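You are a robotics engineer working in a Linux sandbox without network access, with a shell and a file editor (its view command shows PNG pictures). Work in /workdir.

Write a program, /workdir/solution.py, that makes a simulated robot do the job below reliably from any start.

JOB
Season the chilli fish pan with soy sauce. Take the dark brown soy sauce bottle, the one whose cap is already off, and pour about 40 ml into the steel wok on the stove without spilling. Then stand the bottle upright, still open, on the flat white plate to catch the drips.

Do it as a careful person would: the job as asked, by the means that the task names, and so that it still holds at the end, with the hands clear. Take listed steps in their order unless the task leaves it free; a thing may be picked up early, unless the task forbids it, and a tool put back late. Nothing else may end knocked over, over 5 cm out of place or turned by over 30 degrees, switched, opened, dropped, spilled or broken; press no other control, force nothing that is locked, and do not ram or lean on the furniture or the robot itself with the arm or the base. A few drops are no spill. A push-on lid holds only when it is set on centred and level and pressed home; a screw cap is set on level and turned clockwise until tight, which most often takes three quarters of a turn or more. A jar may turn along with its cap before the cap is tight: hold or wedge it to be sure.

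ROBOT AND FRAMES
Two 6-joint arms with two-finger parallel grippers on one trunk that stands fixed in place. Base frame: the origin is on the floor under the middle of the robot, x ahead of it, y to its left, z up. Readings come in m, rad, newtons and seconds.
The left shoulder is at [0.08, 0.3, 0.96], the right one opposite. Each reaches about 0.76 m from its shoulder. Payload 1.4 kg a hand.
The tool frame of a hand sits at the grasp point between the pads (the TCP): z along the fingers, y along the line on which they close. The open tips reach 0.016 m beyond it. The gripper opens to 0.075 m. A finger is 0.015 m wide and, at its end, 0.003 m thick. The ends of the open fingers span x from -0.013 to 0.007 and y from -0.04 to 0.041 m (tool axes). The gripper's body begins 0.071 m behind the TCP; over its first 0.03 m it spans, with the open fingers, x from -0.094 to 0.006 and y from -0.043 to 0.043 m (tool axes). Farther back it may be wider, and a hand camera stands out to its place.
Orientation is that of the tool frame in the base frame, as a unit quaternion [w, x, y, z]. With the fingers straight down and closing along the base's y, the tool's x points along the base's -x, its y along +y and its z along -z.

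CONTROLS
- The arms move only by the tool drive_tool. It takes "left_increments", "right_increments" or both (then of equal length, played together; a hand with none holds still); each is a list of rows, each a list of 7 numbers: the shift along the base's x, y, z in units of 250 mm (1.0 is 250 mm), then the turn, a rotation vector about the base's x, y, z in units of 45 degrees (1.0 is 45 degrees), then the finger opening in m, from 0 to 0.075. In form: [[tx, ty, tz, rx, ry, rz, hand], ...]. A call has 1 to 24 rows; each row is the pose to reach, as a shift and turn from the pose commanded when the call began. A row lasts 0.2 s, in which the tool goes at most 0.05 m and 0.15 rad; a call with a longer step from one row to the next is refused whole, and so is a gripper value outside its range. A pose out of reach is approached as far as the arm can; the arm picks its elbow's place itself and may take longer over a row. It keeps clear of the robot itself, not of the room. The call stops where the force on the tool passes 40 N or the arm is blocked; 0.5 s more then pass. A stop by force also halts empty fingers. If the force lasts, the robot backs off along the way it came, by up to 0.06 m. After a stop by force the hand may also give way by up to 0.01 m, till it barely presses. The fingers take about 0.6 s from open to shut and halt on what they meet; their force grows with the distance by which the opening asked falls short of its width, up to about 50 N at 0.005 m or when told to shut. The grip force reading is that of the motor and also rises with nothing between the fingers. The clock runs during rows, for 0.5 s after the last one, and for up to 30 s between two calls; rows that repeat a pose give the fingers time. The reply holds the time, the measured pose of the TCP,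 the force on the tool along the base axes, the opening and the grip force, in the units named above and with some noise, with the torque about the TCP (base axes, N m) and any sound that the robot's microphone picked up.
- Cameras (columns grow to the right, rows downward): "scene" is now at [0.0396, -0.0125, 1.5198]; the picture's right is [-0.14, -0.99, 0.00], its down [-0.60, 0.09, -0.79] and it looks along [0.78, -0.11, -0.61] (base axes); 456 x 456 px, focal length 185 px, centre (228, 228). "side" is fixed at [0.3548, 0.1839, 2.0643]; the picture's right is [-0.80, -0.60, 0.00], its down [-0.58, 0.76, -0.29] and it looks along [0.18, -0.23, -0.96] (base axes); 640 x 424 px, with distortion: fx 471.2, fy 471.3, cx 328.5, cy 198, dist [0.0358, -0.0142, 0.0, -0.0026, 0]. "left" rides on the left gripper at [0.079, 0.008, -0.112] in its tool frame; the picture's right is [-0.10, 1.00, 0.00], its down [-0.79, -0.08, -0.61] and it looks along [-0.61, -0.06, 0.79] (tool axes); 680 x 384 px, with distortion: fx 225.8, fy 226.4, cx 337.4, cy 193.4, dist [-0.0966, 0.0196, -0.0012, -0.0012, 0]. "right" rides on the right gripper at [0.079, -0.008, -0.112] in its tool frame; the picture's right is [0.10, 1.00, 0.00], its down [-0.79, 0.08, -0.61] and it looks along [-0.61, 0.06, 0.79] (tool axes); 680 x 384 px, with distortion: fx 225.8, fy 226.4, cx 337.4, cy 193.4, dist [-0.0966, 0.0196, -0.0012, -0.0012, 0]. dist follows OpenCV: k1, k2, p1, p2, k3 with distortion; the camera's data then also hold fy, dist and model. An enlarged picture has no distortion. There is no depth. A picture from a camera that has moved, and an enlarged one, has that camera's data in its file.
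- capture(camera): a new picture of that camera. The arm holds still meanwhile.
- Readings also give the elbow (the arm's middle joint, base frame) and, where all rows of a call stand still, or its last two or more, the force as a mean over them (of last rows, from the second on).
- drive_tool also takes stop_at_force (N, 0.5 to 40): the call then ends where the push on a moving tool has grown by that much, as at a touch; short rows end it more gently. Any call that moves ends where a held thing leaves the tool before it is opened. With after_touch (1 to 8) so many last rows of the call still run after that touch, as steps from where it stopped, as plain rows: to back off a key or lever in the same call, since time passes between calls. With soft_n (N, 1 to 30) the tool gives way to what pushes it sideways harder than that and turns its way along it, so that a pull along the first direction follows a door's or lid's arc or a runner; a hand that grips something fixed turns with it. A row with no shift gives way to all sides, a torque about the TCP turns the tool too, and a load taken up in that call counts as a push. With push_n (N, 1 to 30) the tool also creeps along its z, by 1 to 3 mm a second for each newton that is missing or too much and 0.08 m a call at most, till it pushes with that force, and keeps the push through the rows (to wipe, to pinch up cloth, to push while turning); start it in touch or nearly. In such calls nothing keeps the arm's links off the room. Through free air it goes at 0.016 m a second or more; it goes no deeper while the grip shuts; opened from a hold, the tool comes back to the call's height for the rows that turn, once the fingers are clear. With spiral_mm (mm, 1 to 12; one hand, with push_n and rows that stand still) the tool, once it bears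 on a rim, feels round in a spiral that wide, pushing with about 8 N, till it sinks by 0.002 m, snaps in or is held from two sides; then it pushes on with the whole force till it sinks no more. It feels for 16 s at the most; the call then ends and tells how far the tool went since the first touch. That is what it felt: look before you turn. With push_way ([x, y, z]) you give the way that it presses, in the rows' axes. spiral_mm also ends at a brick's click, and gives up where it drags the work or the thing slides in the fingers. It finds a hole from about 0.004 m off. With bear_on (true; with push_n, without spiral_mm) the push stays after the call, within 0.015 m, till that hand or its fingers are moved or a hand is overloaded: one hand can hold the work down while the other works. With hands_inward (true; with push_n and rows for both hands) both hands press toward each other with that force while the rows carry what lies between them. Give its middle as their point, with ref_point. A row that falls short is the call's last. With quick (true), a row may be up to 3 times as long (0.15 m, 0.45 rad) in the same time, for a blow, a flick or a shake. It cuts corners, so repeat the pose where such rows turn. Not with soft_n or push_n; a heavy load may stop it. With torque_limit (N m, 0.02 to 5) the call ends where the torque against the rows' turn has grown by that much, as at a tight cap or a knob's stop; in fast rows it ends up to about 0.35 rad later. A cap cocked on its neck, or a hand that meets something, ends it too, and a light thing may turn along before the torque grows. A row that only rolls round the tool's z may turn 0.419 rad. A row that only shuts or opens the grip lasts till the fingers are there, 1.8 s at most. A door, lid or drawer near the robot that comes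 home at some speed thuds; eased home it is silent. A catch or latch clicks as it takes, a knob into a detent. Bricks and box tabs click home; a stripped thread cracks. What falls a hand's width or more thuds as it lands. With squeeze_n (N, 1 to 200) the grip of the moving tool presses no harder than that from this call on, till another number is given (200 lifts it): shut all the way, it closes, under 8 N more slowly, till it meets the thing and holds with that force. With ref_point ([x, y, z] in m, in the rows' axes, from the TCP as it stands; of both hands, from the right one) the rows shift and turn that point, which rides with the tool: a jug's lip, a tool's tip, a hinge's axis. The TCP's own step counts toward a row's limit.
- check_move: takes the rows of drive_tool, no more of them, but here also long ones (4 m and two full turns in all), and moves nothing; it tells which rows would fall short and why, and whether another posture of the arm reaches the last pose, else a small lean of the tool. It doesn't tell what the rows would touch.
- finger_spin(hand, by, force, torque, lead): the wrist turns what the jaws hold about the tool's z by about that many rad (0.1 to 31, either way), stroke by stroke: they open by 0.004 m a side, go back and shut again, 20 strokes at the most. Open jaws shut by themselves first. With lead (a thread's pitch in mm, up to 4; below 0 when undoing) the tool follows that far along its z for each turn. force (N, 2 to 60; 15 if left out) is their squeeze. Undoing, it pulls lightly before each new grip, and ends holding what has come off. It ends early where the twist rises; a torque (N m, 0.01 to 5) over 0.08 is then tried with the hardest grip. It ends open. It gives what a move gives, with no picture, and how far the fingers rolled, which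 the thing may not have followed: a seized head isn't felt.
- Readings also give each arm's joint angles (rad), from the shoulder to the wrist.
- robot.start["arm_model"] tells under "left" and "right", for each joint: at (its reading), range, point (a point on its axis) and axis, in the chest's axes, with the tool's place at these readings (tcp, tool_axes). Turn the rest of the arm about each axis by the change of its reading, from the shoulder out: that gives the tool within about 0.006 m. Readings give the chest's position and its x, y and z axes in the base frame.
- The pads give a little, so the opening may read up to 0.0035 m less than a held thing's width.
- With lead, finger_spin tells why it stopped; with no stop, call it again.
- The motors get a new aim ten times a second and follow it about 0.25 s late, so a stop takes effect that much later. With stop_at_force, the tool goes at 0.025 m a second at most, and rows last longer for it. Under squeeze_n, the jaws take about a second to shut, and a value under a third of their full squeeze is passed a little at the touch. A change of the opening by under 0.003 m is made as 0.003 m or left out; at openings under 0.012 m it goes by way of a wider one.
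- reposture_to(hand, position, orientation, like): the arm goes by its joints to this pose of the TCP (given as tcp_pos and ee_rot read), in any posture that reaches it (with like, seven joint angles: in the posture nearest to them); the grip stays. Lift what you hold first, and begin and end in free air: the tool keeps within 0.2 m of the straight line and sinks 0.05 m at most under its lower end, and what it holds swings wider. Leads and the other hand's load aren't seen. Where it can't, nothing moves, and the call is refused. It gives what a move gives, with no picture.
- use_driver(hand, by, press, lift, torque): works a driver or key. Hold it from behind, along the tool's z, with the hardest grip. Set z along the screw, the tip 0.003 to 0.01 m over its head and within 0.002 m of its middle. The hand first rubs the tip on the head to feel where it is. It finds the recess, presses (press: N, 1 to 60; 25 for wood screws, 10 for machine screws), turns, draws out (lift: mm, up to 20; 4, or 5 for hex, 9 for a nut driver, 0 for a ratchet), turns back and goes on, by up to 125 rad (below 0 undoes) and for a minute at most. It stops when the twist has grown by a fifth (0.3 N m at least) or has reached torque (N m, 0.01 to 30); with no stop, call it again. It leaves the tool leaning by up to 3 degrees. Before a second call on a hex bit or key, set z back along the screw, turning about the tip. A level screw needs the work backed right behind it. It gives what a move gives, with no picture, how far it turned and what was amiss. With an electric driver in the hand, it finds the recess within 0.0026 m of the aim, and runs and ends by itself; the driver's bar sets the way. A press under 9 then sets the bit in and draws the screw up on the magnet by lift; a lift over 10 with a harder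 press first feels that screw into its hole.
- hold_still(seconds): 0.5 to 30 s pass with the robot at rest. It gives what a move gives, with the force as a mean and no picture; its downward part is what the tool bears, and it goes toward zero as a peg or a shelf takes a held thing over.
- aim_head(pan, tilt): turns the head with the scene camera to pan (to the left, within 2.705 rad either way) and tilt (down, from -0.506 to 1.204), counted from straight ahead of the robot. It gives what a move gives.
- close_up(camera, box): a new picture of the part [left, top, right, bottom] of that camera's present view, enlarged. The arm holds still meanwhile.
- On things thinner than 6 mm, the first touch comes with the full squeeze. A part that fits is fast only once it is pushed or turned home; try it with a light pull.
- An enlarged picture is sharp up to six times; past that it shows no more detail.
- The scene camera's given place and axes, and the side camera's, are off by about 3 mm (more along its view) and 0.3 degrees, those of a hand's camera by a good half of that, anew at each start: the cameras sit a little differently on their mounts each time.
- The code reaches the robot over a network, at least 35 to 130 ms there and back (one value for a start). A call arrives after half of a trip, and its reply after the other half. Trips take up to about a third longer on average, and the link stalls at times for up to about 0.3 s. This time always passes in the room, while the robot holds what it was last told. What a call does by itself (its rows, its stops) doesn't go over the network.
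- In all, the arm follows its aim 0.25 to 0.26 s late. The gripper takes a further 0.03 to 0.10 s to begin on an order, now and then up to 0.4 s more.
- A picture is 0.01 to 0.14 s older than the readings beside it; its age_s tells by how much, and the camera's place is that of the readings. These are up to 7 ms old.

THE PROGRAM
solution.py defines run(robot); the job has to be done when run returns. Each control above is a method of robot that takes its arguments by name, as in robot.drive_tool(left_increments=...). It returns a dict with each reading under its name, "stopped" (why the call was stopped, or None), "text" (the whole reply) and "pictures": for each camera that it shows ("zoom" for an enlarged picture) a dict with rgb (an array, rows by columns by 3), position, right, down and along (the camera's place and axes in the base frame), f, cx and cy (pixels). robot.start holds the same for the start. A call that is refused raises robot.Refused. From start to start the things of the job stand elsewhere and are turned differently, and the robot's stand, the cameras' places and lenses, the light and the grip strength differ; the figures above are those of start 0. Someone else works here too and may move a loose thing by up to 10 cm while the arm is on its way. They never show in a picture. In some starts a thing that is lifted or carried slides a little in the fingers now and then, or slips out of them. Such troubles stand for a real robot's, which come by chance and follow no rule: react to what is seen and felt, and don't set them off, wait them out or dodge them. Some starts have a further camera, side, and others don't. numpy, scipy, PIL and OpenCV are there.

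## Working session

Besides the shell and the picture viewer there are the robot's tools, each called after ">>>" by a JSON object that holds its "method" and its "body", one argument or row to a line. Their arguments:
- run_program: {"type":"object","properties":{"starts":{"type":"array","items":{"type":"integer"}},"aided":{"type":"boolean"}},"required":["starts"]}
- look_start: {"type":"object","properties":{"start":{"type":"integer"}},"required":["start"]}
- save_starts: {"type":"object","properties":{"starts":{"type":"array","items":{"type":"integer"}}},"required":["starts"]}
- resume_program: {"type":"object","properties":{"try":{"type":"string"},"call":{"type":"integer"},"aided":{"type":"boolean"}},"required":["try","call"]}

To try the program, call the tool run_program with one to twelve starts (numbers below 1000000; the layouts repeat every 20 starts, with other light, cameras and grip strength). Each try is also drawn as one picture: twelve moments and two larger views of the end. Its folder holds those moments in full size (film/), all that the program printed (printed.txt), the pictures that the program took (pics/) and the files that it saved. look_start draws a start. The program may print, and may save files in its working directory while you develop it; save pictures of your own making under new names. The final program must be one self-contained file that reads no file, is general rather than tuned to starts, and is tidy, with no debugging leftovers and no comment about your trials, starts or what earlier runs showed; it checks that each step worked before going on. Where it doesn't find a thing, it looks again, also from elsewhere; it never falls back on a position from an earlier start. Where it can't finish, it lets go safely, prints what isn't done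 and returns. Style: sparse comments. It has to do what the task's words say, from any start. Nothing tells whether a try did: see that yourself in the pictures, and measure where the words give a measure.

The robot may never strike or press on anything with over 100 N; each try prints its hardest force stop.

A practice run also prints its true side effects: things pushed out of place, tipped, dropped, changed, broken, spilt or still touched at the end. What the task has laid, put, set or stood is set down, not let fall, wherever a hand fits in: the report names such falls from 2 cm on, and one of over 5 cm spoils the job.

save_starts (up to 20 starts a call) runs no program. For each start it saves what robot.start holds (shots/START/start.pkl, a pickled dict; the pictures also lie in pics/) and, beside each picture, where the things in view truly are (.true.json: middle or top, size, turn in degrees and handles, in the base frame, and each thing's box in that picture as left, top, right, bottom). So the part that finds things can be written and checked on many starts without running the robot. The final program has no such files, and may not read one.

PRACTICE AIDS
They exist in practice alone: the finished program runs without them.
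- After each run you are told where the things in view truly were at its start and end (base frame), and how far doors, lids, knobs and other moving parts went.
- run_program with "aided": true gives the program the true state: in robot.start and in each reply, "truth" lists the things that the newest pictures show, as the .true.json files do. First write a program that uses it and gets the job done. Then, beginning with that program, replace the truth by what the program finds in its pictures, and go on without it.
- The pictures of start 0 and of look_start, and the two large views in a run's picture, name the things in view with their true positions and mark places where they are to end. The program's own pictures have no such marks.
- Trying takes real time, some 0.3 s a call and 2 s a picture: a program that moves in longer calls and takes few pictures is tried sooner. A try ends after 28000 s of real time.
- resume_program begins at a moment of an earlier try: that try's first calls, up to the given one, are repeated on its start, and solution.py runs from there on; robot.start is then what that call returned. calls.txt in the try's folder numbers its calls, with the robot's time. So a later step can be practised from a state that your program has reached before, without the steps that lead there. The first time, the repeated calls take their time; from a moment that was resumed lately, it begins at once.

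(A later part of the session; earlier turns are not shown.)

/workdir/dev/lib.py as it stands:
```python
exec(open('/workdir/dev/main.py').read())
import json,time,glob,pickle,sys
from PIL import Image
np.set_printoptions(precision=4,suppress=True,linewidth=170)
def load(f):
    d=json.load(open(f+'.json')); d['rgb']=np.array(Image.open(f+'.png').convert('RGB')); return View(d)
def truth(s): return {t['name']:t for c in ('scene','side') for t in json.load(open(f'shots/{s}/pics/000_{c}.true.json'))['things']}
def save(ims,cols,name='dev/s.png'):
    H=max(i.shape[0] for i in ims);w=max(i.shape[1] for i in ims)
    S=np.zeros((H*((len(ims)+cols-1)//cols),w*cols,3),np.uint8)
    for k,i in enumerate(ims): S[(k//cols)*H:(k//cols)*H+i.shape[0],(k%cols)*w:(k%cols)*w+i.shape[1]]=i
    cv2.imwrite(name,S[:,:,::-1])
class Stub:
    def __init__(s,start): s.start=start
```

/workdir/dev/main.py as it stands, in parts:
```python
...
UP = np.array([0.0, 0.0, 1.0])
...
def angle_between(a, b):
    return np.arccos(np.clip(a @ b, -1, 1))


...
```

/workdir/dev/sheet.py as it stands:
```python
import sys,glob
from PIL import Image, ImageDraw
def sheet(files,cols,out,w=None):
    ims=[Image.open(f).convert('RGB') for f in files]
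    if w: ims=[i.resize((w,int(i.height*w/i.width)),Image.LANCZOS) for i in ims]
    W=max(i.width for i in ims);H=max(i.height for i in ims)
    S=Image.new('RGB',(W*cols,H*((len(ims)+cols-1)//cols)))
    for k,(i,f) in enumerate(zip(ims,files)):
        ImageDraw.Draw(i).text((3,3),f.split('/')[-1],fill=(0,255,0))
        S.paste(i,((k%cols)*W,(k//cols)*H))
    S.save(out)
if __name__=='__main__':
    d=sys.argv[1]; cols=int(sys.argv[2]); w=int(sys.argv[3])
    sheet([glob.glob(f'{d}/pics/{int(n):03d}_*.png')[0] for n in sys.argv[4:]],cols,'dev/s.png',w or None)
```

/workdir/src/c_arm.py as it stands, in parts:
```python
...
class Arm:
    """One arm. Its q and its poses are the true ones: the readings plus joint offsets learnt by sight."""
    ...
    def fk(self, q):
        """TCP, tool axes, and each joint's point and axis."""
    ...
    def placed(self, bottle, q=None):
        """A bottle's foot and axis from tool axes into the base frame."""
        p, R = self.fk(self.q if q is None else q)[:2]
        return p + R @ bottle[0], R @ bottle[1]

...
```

>>> {"method": "run_program", "body": {
  "starts": [1,7],
  "aided": true
}}

```text
start 1: the program ran to its end; ended at 116 s after 146 calls; force stops 0; side effects: none; picture: runs/005_start1/film.png
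truly, at the start (base frame, m): soy sauce bottle middle [0.424, 0.162, 0.994], turned 2.0 degrees; steel kadai middle [0.672, -0.06, 1.076], turned -89.0 degrees; serving plate middle [0.584, 0.268, 0.92], turned 168.0 degrees; back right burner knob middle [0.522, -0.338, 0.954], turned to 0.0 degrees (shut 0.0, open 170.0); back left burner knob middle [0.522, -0.205, 0.954], turned to 0.0 degrees (shut 0.0, open 170.0); front right burner knob middle [0.522, -0.471, 0.954], turned to 0.0 degrees (shut 0.0, open 170.0); bottle cap middle [0.5, 0.5, 0.918], turned -90.0 degrees; front left burner knob middle [0.522, -0.072, 0.954], turned to 0.0 degrees (shut 0.0, open 170.0); tablespoon middle [0.48, 0.7, 0.919], turned -90.0 degrees; igniter button middle [0.54, -0.007, 0.951], slid to -0.0 (shut 0.0, open 0.006); pan support middle [0.667, -0.375, 1.012], turned -41.0 degrees; small burner head middle [0.667, -0.375, 1.008], turned -40.0 degrees; top drawer unit drawer middle [0.562, 0.435, 0.779], slid to 0.0 (shut 0.0, open 0.475); steel skimmer middle [0.608, -0.115, 1.103], turned -142.0 degrees
truly, at the end (base frame, m): soy sauce bottle middle [0.584, 0.269, 1.0], turned 19.0 degrees; steel kadai middle [0.672, -0.06, 1.076], turned -89.0 degrees; serving plate middle [0.584, 0.268, 0.92], turned 168.0 degrees; back right burner knob middle [0.522, -0.338, 0.954], turned to 0.0 degrees (shut 0.0, open 170.0); back left burner knob middle [0.522, -0.205, 0.954], turned to 0.0 degrees (shut 0.0, open 170.0); front right burner knob middle [0.522, -0.471, 0.954], turned to 0.0 degrees (shut 0.0, open 170.0); front left burner knob middle [0.522, -0.072, 0.954], turned to 0.0 degrees (shut 0.0, open 170.0); igniter button middle [0.54, -0.007, 0.951],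 slid to -0.0 (shut 0.0, open 0.006); bottle cap middle [0.5, 0.5, 0.918], turned -90.0 degrees; pan support middle [0.667, -0.375, 1.012], turned -41.0 degrees; small burner head middle [0.667, -0.375, 1.008], turned -40.0 degrees; steel skimmer middle [0.608, -0.115, 1.103], turned -142.0 degrees
truly, parts that move: back right burner knob turns from 0 (shut) to 170 (open) degrees: 0 at the start, 0 to 0 on the way, 0 at the end; back left burner knob turns from 0 (shut) to 170 (open) degrees: 0 at the start, 0 to 0 on the way, 0 at the end; front right burner knob turns from 0 (shut) to 170 (open) degrees: 0 at the start, 0 to 0 on the way, 0 at the end; front left burner knob turns from 0 (shut) to 170 (open) degrees: 0 at the start, 0 to 0 on the way, 0 at the end; igniter button slides from 0 (shut) to 6 (open) mm: -0 at the start, -0 to -0 on the way, -0 at the end; top drawer unit drawer slides from 0 (shut) to 475 (open) mm: 0 at the start, 0 to 0 on the way, 0 at the end
Poured 38 of 117 ml.
Done: the bottle stands open on the plate.

start 7: the program ran to its end; ended at 122 s after 142 calls; force stops 0; side effects: none; picture: runs/005_start7/film.png
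truly, at the start (base frame, m): soy sauce bottle middle [0.562, -0.039, 0.994], turned 101.0 degrees; steel kadai middle [0.468, -0.482, 1.076], turned -134.0 degrees; serving plate middle [0.624, -0.214, 0.92], turned 140.0 degrees; front left burner knob middle [0.354, -0.385, 0.954], turned to 0.0 degrees (shut 0.0, open 170.0); igniter button middle [0.413, -0.352, 0.951], slid to -0.0 (shut 0.0, open 0.006); back left burner knob middle [0.259, -0.479, 0.954], turned to 0.0 degrees (shut 0.0, open 170.0); steel skimmer middle [0.383, -0.476, 1.103], turned 173.0 degrees; large burner head middle [0.468, -0.482, 1.008], turned -60.0 degrees; pan support middle [0.468, -0.482, 1.012], turned -88.0 degrees; back right burner knob middle [0.165, -0.573, 0.954], turned to 0.0 degrees (shut 0.0, open 170.0); small burner head middle [0.242, -0.702, 1.008], turned -85.0 degrees; pan support middle [0.242, -0.702, 1.012], turned -86.0 degrees; gas stove middle [0.455, -0.683, 0.958], turned -135.0 degrees; chopped garlic bowl middle [0.707, -0.361, 0.929], turned -135.0 degrees; front right burner knob middle [0.071, -0.667, 0.954], turned to 0.0 degrees (shut 0.0, open 170.0)
truly, at the end (base frame, m): soy sauce bottle middle [0.636, -0.212, 1.0], turned 70.0 degrees; steel kadai middle [0.468, -0.482, 1.076], turned -134.0 degrees; serving plate middle [0.624, -0.214, 0.92], turned 140.0 degrees; front left burner knob middle [0.354, -0.385, 0.954], turned to 0.0 degrees (shut 0.0, open 170.0); steel skimmer middle [0.383, -0.476, 1.103], turned 173.0 degrees; back left burner knob middle [0.259, -0.479, 0.954], turned to 0.0 degrees (shut 0.0, open 170.0); pan support middle [0.468, -0.482, 1.012], turned -88.0 degrees; back right burner knob middle [0.165,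 -0.573, 0.954], turned to 0.0 degrees (shut 0.0, open 170.0)
truly, parts that move: front left burner knob turns from 0 (shut) to 170 (open) degrees: 0 at the start, 0 to 0 on the way, 0 at the end; igniter button slides from 0 (shut) to 6 (open) mm: -0 at the start, -0 to -0 on the way, -0 at the end; back left burner knob turns from 0 (shut) to 170 (open) degrees: 0 at the start, 0 to 0 on the way, 0 at the end; back right burner knob turns from 0 (shut) to 170 (open) degrees: 0 at the start, 0 to 0 on the way, 0 at the end; front right burner knob turns from 0 (shut) to 170 (open) degrees: 0 at the start, 0 to 0 on the way, 0 at the end; top drawer unit drawer slides from 0 (shut) to 475 (open) mm: 0 at the start, 0 to 0 on the way, 0 at the end; second drawer unit drawer slides from 0 (shut) to 475 (open) mm: 0 at the start, 0 to 0 on the way, 0 at the end
Poured 40 of 104 ml.
Done: the bottle stands open on the plate.
```

```bash
cd /workdir; cat > dev/trace.py <<'E'
exec(open('dev/lib.py').read())
def rd(run):
    D=pickle.load(open(f'runs/{run}/log.pkl','rb')); return D['start'],D['log']
def side_of(L):
    for e in L:
        if e.get('call')=='drive_tool': return 'left' if 'left_increments' in e['kw'] else 'right'
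def bt(r,name='soy sauce bottle'):
    return next((t for t in r.get('truth') or [] if t['name']==name),None)
if __name__=='__main__':
  run=sys.argv[1]; lo,hi=(int(sys.argv[2]),int(sys.argv[3])) if len(sys.argv)>2 else (0,9999)
  st,L=rd(run); side=side_of(L); arm=Arm(Stub(st),side); t=0
  for e in L:
    if 'call' in e:
        r=e['reply']
        if e['offset'] is not None: arm.offset=e['offset']
        if side+'_joint angles' in r: arm.read=np.array(r[side+'_joint angles'])[arm.used]; t=r['clock']; F=r[side+'_ft_force']; gap=r[side+'_finger_gap']
    if not lo<=e['n']<=hi: continue
    if 'call' in e:
        who=[s for s in e['stack'] if s not in ('f','run','drive','sweep','follow','<lambda>','_run','confirm','zoom','search')][-3:]
        if e['call']=='drive_tool':
            rows=np.array(e['kw'][side+'_increments']); p,R=arm.fk(arm.q)[:2]
            s='%d t%.1f %s n%d d%s p%s'%(e['n'],t,'.'.join(who),len(rows),(rows[-1,:3]*250).round(0).astype(int),(p*1000).round(0).astype(int))
            if e['held']: f,a=arm.placed(e['held']); s+=' foot z%.1f tilt %.1f'%(f[2]*1000,np.degrees(angle_between(a,UP)))
            s+=' Fz%.1f g%.1f'%(F[2],gap*1000)
            ex={k:v for k,v in r.items() if 'reach' in k or 'sound' in k or (k=='stopped' and v)}
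            if 'gauge_below_brim' not in who and 'trickle' not in who or ex: print(s,ex or '')
        elif e['call']=='capture' and e['held'] and bt(r) and 'gauge' not in e['stack']:
            f,a=arm.placed(e['held']); print('  ',e['n'],'true-est',((bt(r)['centre']-f-0.084*a)*1000).round(0),'tilt',bt(r)['tilt'],round(np.degrees(angle_between(a,UP)),1))
        last=e
    elif e['fn']=='see_sauce':
        (f,a,up),_,_=e['args']; b=bt(last['reply'])
        print('  %d t%.1f tilt %.1f (%s) ml %s'%(e['n'],t,np.degrees(angle_between(a,up)),b and b['tilt'],e['out'] and round(e['out'],1)),last['stack'][-4])
    elif e['fn'] in('fit_disc','find_skimmer','find_bottle'): print('  ',e['n'],e['fn'],e['out'] and [np.round(x,3) for x in e['out']])
  print('offset',np.degrees(arm.offset).round(1))
E
python dev/trace.py 005_start1
```

```text
   2 find_bottle [array([0.423, 0.166, 0.905]), array([ 0.002, -0.   ,  1.   ])]
   4 fit_disc [array([0.581, 0.27 , 0.929]), np.float64(0.975)]
   6 fit_disc [array([ 0.666, -0.059,  1.116]), np.float64(0.783)]
   6 find_skimmer [np.float64(-2.566), np.float32(0.174)]
7 t5.4 survey.park.line n18 d[  7   7 136] p[ 244  468 1170] Fz2.3 g75.1 
8 t8.8 survey.park.line n14 d[  50 -256    0] p[ 294  214 1169] Fz0.7 g75.1 
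   9 fit_disc [array([ 0.666, -0.059,  1.116]), np.float64(0.767)]
   9 find_skimmer [np.float64(-2.566), np.float32(0.165)]
10 t10.2 <module>.pick_up.line n3 d[ 55 -22   1] p[ 347  191 1166] Fz-4.8 g75.1 
   11 find_bottle [array([0.423, 0.165, 0.906]), array([ 0.001, -0.001,  1.   ])]
12 t12.9 pick_up.close_in.line n10 d[   2    0 -151] p[ 351  189 1020] Fz2.1 g75.1 
   13 find_bottle [array([ 0.07 , -0.002,  0.112]), array([-0.929,  0.035, -0.369])]
14 t14.5 pick_up.close_in.line n3 d[ 41 -15 -17] p[387 176 993] Fz0.4 g75.1 
16 t15.8 pick_up.close_in.line n3 d[ 38 -13  -8] p[426 164 987] Fz-0.4 g75.1 
18 t17.7 <module>.pick_up.fingers n5 d[0 0 0] p[426 163 987] Fz-0.9 g49.2 
20 t20.6 <module>.pick_up.line n11 d[ -2   0 140] p[ 423  164 1113] foot z1036.4 tilt 2.2 Fz-4.5 g49.2 
   21 true-est [ 1. -1. -0.] tilt 2 2.2
22 t26.5 pour.reach_over_wok n24 d[220 -35  89] p[ 646  127 1205] foot z1169.3 tilt 62.8 Fz-7.5 g49.2 
23 t28.3 pour.reach_over_wok n6 d[ 14 -21 -11] p[ 662  106 1196] foot z1168.5 tilt 69.7 Fz-4.4 g49.2 
24 t29.4 pour.reach_over_wok.turn_joints n3 d[-4  1 -2] p[ 659  107 1193] foot z1166.2 tilt 70.3 Fz-3.5 g49.2 
   25 fit_disc [array([ 0.666, -0.059,  1.116]), np.float64(0.683)]
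   25 find_skimmer [np.float64(-2.513), np.float32(0.174)]
   26 true-est [ 2. -1. -2.] tilt 71 70.3
  29 t31.1 tilt 70.3 (71) ml None run
30 t32.2 pour.tilt_to.turn_joints n2 d[0 1 2] p[ 659  107 1194] foot z1170.1 tilt 72.2 Fz-3.6 g49.2 
  33 t33.6 tilt 72.3 (73) ml None run
34 t34.7 pour.tilt_to.turn_joints n2 d[0 1 2] p[ 659  108 1197] foot z1176.1 tilt 74.6 Fz-1.3 g49.2 
  37 t36.1 tilt 74.5 (75) ml None run
38 t37.2 pour.tilt_to.turn_joints n2 d[0 1 2] p[ 660  110 1199] foot z1181.2 tilt 77.0 Fz0.3 g49.2 
  41 t38.6 tilt 77.1 (78) ml None run
42 t39.7 pour.tilt_to.turn_joints n2 d[0 0 2] p[ 659  108 1201] foot z1186.4 tilt 79.5 Fz1.5 g49.2 
  45 t41.1 tilt 79.5 (80) ml None run
46 t42.3 pour.tilt_to.turn_joints n2 d[0 0 2] p[ 660  108 1198] foot z1186.8 tilt 81.7 Fz-1.2 g49.2 
  49 t43.6 tilt 81.7 (82) ml None run
50 t44.9 pour.tilt_to.turn_joints n2 d[0 0 2] p[ 660  107 1201] foot z1192.6 tilt 84.0 Fz3.4 g49.2 
  53 t46.2 tilt 84.2 (85) ml 124.1 run
  57 t49.6 tilt 77.8 (78) ml 117.2 pour
  61 t52.3 tilt 79.1 (80) ml None pour
  65 t55.1 tilt 80.3 (81) ml 116.0 pour
  69 t57.8 tilt 81.4 (82) ml 120.7 pour
  74 t61.3 tilt 84.0 (84) ml 119.4 pour
  78 t63.8 tilt 84.6 (85) ml 109.7 pour
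  81 t65.2 tilt 84.6 (85) ml 108.2 pour
  85 t67.7 tilt 85.7 (86) ml 104.3 pour
  89 t70.2 tilt 86.2 (87) ml 96.4 pour
  92 t71.6 tilt 86.2 (87) ml 93.7 pour
  96 t74.2 tilt 87.2 (88) ml 90.4 pour
  99 t75.7 tilt 87.2 (88) ml 83.9 pour
  102 t77.0 tilt 87.2 (88) ml 82.8 pour
  105 t78.4 tilt 87.2 (88) ml 81.4 pour
  108 t79.8 tilt 87.2 (88) ml 80.8 pour
  112 t82.1 tilt 87.6 (88) ml 78.1 pour
  116 t85.2 tilt 84.5 (85) ml 79.1 pour
  120 t88.0 tilt 83.3 (84) ml 77.5 pour
  124 t90.7 tilt 81.9 (83) ml 79.4 pour
   125 true-est [ 2. -1. -2.] tilt 83 81.9
126 t96.6 stand_on_plate.hover n24 d[-47 140 -51] p[ 611  247 1150] foot z1077.7 tilt 18.1 Fz-0.9 g48.8 
127 t99.3 stand_on_plate.hover n10 d[-28  22 -25] p[ 583  271 1126] foot z1050.3 tilt 1.9 Fz-0.6 g48.8 
   128 true-est [ 1. -3. -2.] tilt 3 1.9
   129 fit_disc [array([0.581, 0.27 , 0.929]), np.float64(0.967)]
130 t101.7 <module>.stand_on_plate.line n8 d[  1  -1 -99] p[ 579  269 1033] foot z957.0 tilt 0.7 Fz0.8 g48.8 
   131 fit_disc [array([0.581, 0.27 , 0.929]), np.float64(0.725)]
   132 true-est [ 1. -3. -3.] tilt 1 0.7
133 t103.2 stand_on_plate.set_down.line n4 d[  5   1 -26] p[ 584  270 1011] foot z934.8 tilt 0.5 Fz2.4 g48.8 
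134 t104.0 stand_on_plate.set_down.line n1 d[ 0  0 -3] p[ 584  270 1008] foot z932.3 tilt 0.2 Fz-0.4 g48.8 
135 t104.8 stand_on_plate.set_down.line n1 d[ 0  0 -3] p[ 584  270 1006] foot z929.8 tilt 0.2 Fz0.5 g48.8 
136 t105.6 stand_on_plate.set_down.line n1 d[ 0  0 -3] p[ 583  270 1001] foot z924.6 tilt 0.3 Fz-0.1 g48.8 
137 t106.3 stand_on_plate.set_down.line n1 d[ 1  0 -3] p[583 271 999] foot z923.0 tilt 0.1 Fz1.6 g48.8 
138 t107.1 stand_on_plate.set_down.line n1 d[ 0 -1 -3] p[584 272 994] foot z918.0 tilt 0.2 Fz1.3 g48.8 
139 t107.9 stand_on_plate.set_down.line n1 d[ 0 -1 -3] p[585 270 994] foot z918.5 tilt 0.7 Fz2.5 g48.8 
140 t108.7 stand_on_plate.set_down.line n1 d[-1  0 -3] p[585 270 994] foot z917.6 tilt 0.8 Fz1.8 g48.8 
141 t110.5 set_down.let_go.fingers n5 d[0 0 0] p[586 270 994] Fz0.4 g75.1 
142 t112.2 let_go.back_off.line n6 d[-79   4  31] p[ 510  275 1025] Fz-0.3 g75.1 
143 t114.0 let_go.back_off.line n6 d[ -4   0 145] p[ 501  275 1169] Fz-3.9 g75.1 
144 t116.2 let_go.park.line n8 d[-192   10    2] p[ 315  286 1174] Fz0.6 g75.1 
   145 find_bottle [array([0.594, 0.277, 0.901]), array([0.022, 0.011, 1.   ])]
   146 fit_disc [array([0.581, 0.27 , 0.929]), np.float64(0.908)]
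offset [ 0.1 -0.2  0.7  0.1  0.3 -1.7]
```

View /workdir/runs/005_start7/film.png

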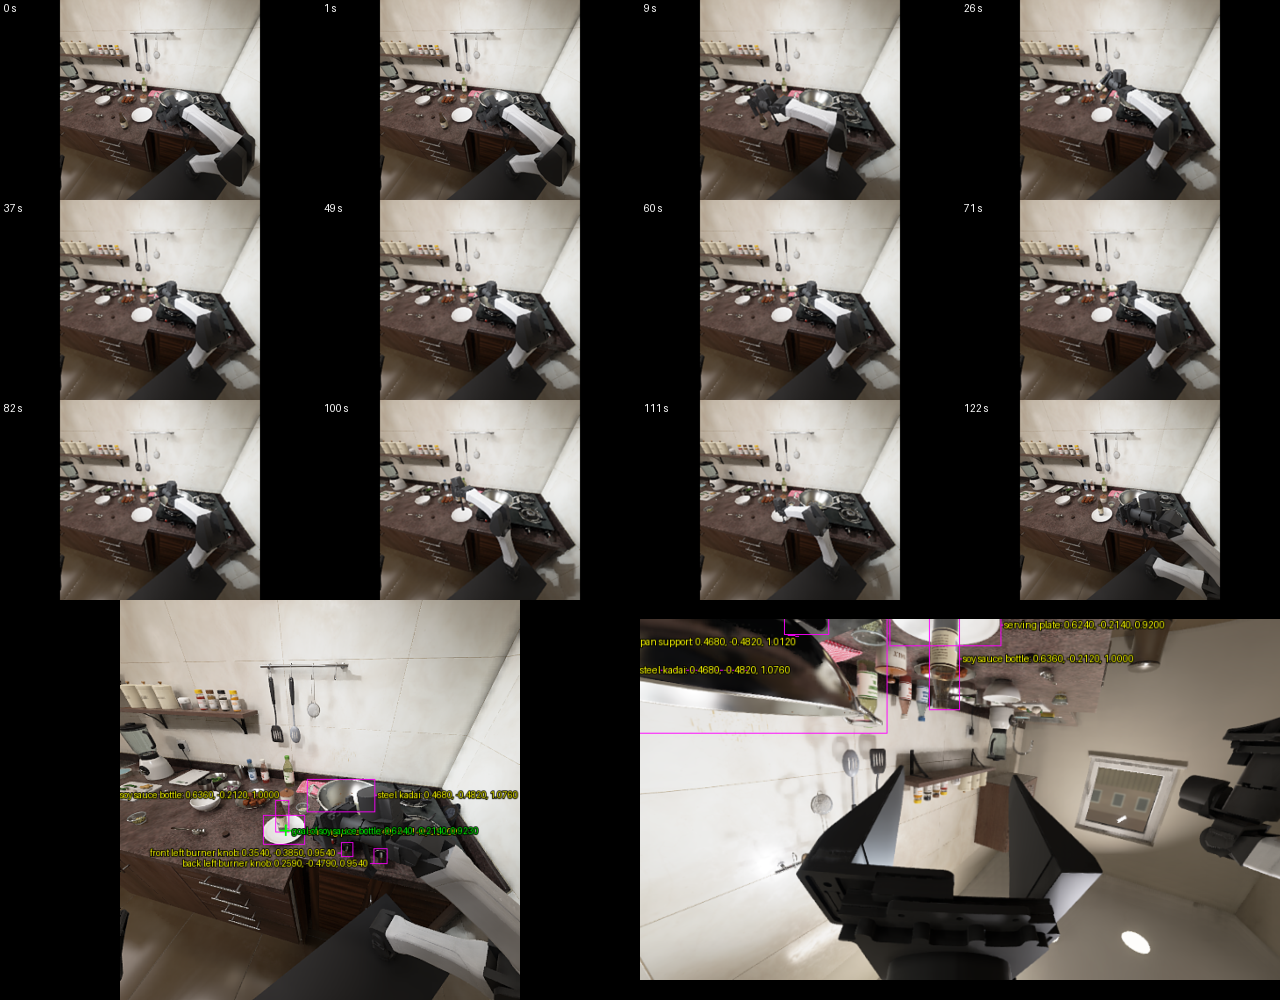

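```bash
cd /workdir; python dev/trace.py 005_start7 | grep -E " ml |true-est|offset" | awk '{printf "%s | ", $0} END {print ""}' | sed 's/  */ /g'; python dev/sheet.py runs/005_start1 4 450 29 37 41 45 49 53 57 61 65 78 99 124
```

```text
 24 true-est [-4. -1. -1.] tilt 4 3.6 | 29 true-est [-3. 0. -1.] tilt 71 70.1 | 32 t33.0 tilt 70.0 (71) ml None run | 36 t35.7 tilt 72.3 (73) ml None run | 40 t38.4 tilt 74.6 (76) ml 105.8 run | 44 t41.6 tilt 78.5 (79) ml 103.8 pour | 48 t44.7 tilt 80.6 (82) ml 103.3 pour | 52 t47.6 tilt 81.6 (83) ml 103.5 pour | 56 t50.4 tilt 82.5 (84) ml 104.2 pour | 61 t54.1 tilt 85.4 (86) ml 96.3 pour | 64 t55.6 tilt 85.4 (86) ml 94.4 pour | 68 t58.2 tilt 86.3 (87) ml 87.3 pour | 71 t59.7 tilt 86.3 (87) ml 85.4 pour | 75 t62.5 tilt 86.9 (88) ml 81.3 pour | 78 t63.9 tilt 86.9 (88) ml 79.4 pour | 82 t66.7 tilt 87.7 (89) ml 75.3 pour | 85 t68.1 tilt 87.7 (89) ml 72.8 pour | 88 t69.5 tilt 87.7 (89) ml 71.0 pour | 91 t71.0 tilt 87.7 (89) ml 70.3 pour | 95 t73.5 tilt 88.0 (89) ml 67.3 pour | 98 t75.0 tilt 88.1 (89) ml 66.8 pour | 102 t77.4 tilt 88.4 (89) ml 65.7 pour | 105 t78.9 tilt 88.4 (89) ml 62.7 pour | 109 t82.0 tilt 86.4 (88) ml 62.6 pour | 113 t85.2 tilt 84.3 (85) ml 63.7 pour | 117 t88.1 tilt 83.7 (85) ml 63.7 pour | 118 true-est [-3. -2. -2.] tilt 85 83.7 | 122 true-est [-3. -1. 2.] tilt 1 0.9 | 126 true-est [-2. -2. 3.] tilt 0 0.5 | offset [-0.2 1. -0.6 -0.1 -0.6 0.3] | Traceback (most recent call last):
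  File "/workdir/dev/sheet.py", line 14, in <module>
    sheet([glob.glob(f'{d}/pics/{int(n):03d}_*.png')[0] for n in sys.argv[4:]],cols,'dev/s.png',w or None)
           ~~~~~~~~~~~~~~~~~~~~~~~~~~~~~~~~~~~~~~~~~^^^
IndexError: list index out of range
```

View /workdir/dev/s.png

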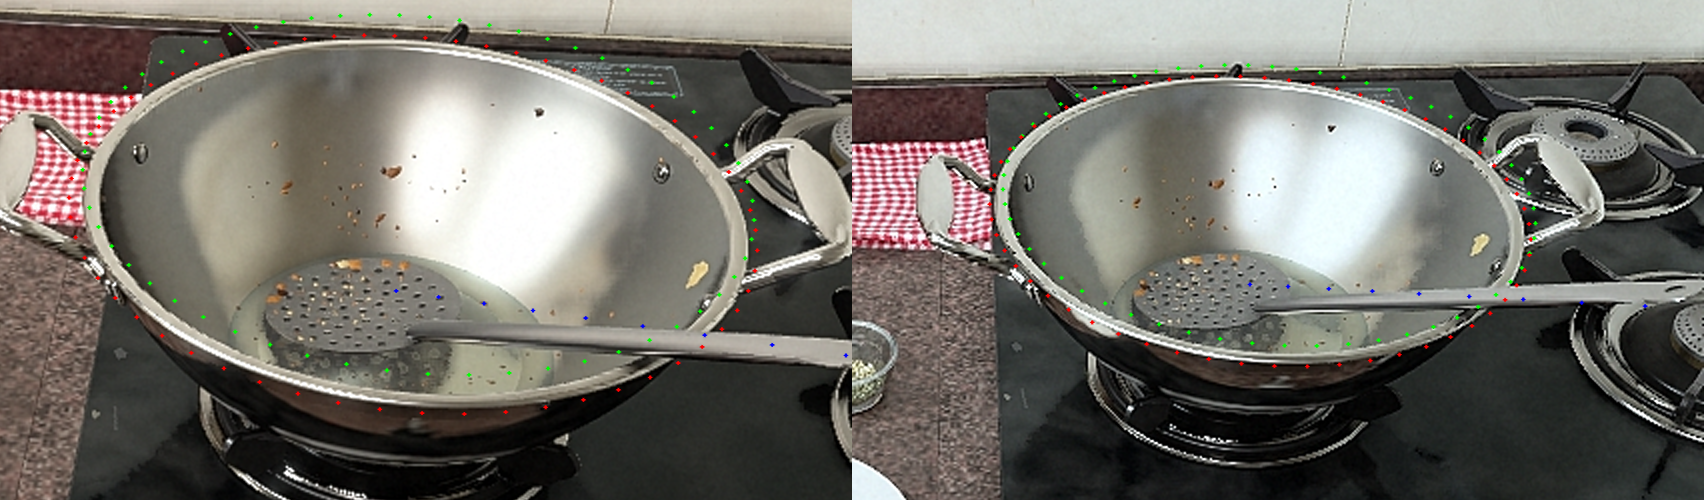

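```bash
cd /workdir && ls . runs runs/005_start1 runs/005_start1/pics | head -120 && wc -l src/*.py && cat dev/wrap.py dev/build.sh
```

```text
.:
dev
pics
runs
shots
solution.py
src
start0

runs:
002_start1
002_start2
002_start3
003_start1
004_start0
004_start6
005_start1
005_start7

runs/005_start1:
calls.txt
film
film.png
log.pkl
pics
printed.txt
solution.py

runs/005_start1/pics:
000_left.json
000_left.png
000_right.json
000_right.png
000_scene.json
000_scene.png
000_side.json
000_side.png
001_scene.json
001_scene.png
002_zoom.json
002_zoom.png
003_scene.json
003_scene.png
004_zoom.json
004_zoom.png
005_scene.json
005_scene.png
006_zoom.json
006_zoom.png
010_zoom.json
010_zoom.png
012_zoom.json
012_zoom.png
014_left.json
014_left.png
017_left.json
017_left.png
019_left.json
019_left.png
021_left.json
021_left.png
024_left.json
024_left.png
029_zoom.json
029_zoom.png
030_left.json
030_left.png
032_left.json
032_left.png
033_zoom.json
033_zoom.png
037_left.json
037_left.png
038_zoom.json
038_zoom.png
041_left.json
041_left.png
042_zoom.json
042_zoom.png
046_left.json
046_left.png
047_zoom.json
047_zoom.png
050_left.json
050_left.png
051_zoom.json
051_zoom.png
055_left.json
055_left.png
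056_zoom.json
056_zoom.png
059_left.json
059_left.png
060_zoom.json
060_zoom.png
064_left.json
064_left.png
065_zoom.json
065_zoom.png
068_left.json
068_left.png
069_zoom.json
069_zoom.png
073_left.json
073_left.png
074_zoom.json
074_zoom.png
077_left.json
077_left.png
078_zoom.json
078_zoom.png
083_left.json
083_left.png
084_zoom.json
084_zoom.png
087_left.json
087_left.png
088_zoom.json
088_zoom.png
091_left.json
  156 src/a_base.py
  211 src/b_see.py
  304 src/c_arm.py
  268 src/d_job.py
  939 total


# ---- dev logging
import pickle as _pk, sys as _sys, traceback as _tb
_LOG=[]; _N=[0]; _job=[None]
class _Proxy:
    def __init__(s,r): s._r=r; s.start=r.start; s.Refused=r.Refused
    def __getattr__(s,name):
        def f(**kw):
            _N[0]+=1; r=getattr(s._r,name)(**kw); a=_job[0] and _job[0].arm
            st=[fr.name for fr in _tb.extract_stack()[-9:-1]]
            _LOG.append(dict(n=_N[0],call=name,kw=kw,stack=st,reply={k:v for k,v in r.items() if k!='pictures'},offset=a and a.offset.copy(),held=a and a.held))
            return r
        return f
def _spy(name,keep=lambda a:None):
    g=globals(); fn=g[name]
    def f(*a,**k):
        r=fn(*a,**k); _LOG.append(dict(n=_N[0],fn=name,args=keep(a),out=r)); return r
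    g[name]=f
for _n in ('fit_disc','find_skimmer','find_bottle','fit_bottle'): _spy(_n,lambda a:a[1:3])
_spy('see_sauce',lambda a:(a[1:],a[0].pos,a[0].axes)); _spy('plan_pour'); _spy('best_azimuth')
_run=run; _init=Job.__init__
def _i(s,r): _job[0]=s; _init(s,r)
Job.__init__=_i
def run(robot):
    try: _run(_Proxy(robot))
    finally: _pk.dump(dict(start={k:v for k,v in robot.start.items()},log=_LOG),open('log.pkl','wb'))
cd /workdir; cat src/a_base.py src/b_see.py src/c_arm.py src/d_job.py > dev/main.py
if [ "$1" = final ]; then cp dev/main.py solution.py; else cat dev/main.py dev/wrap.py $1 > solution.py; fi
```

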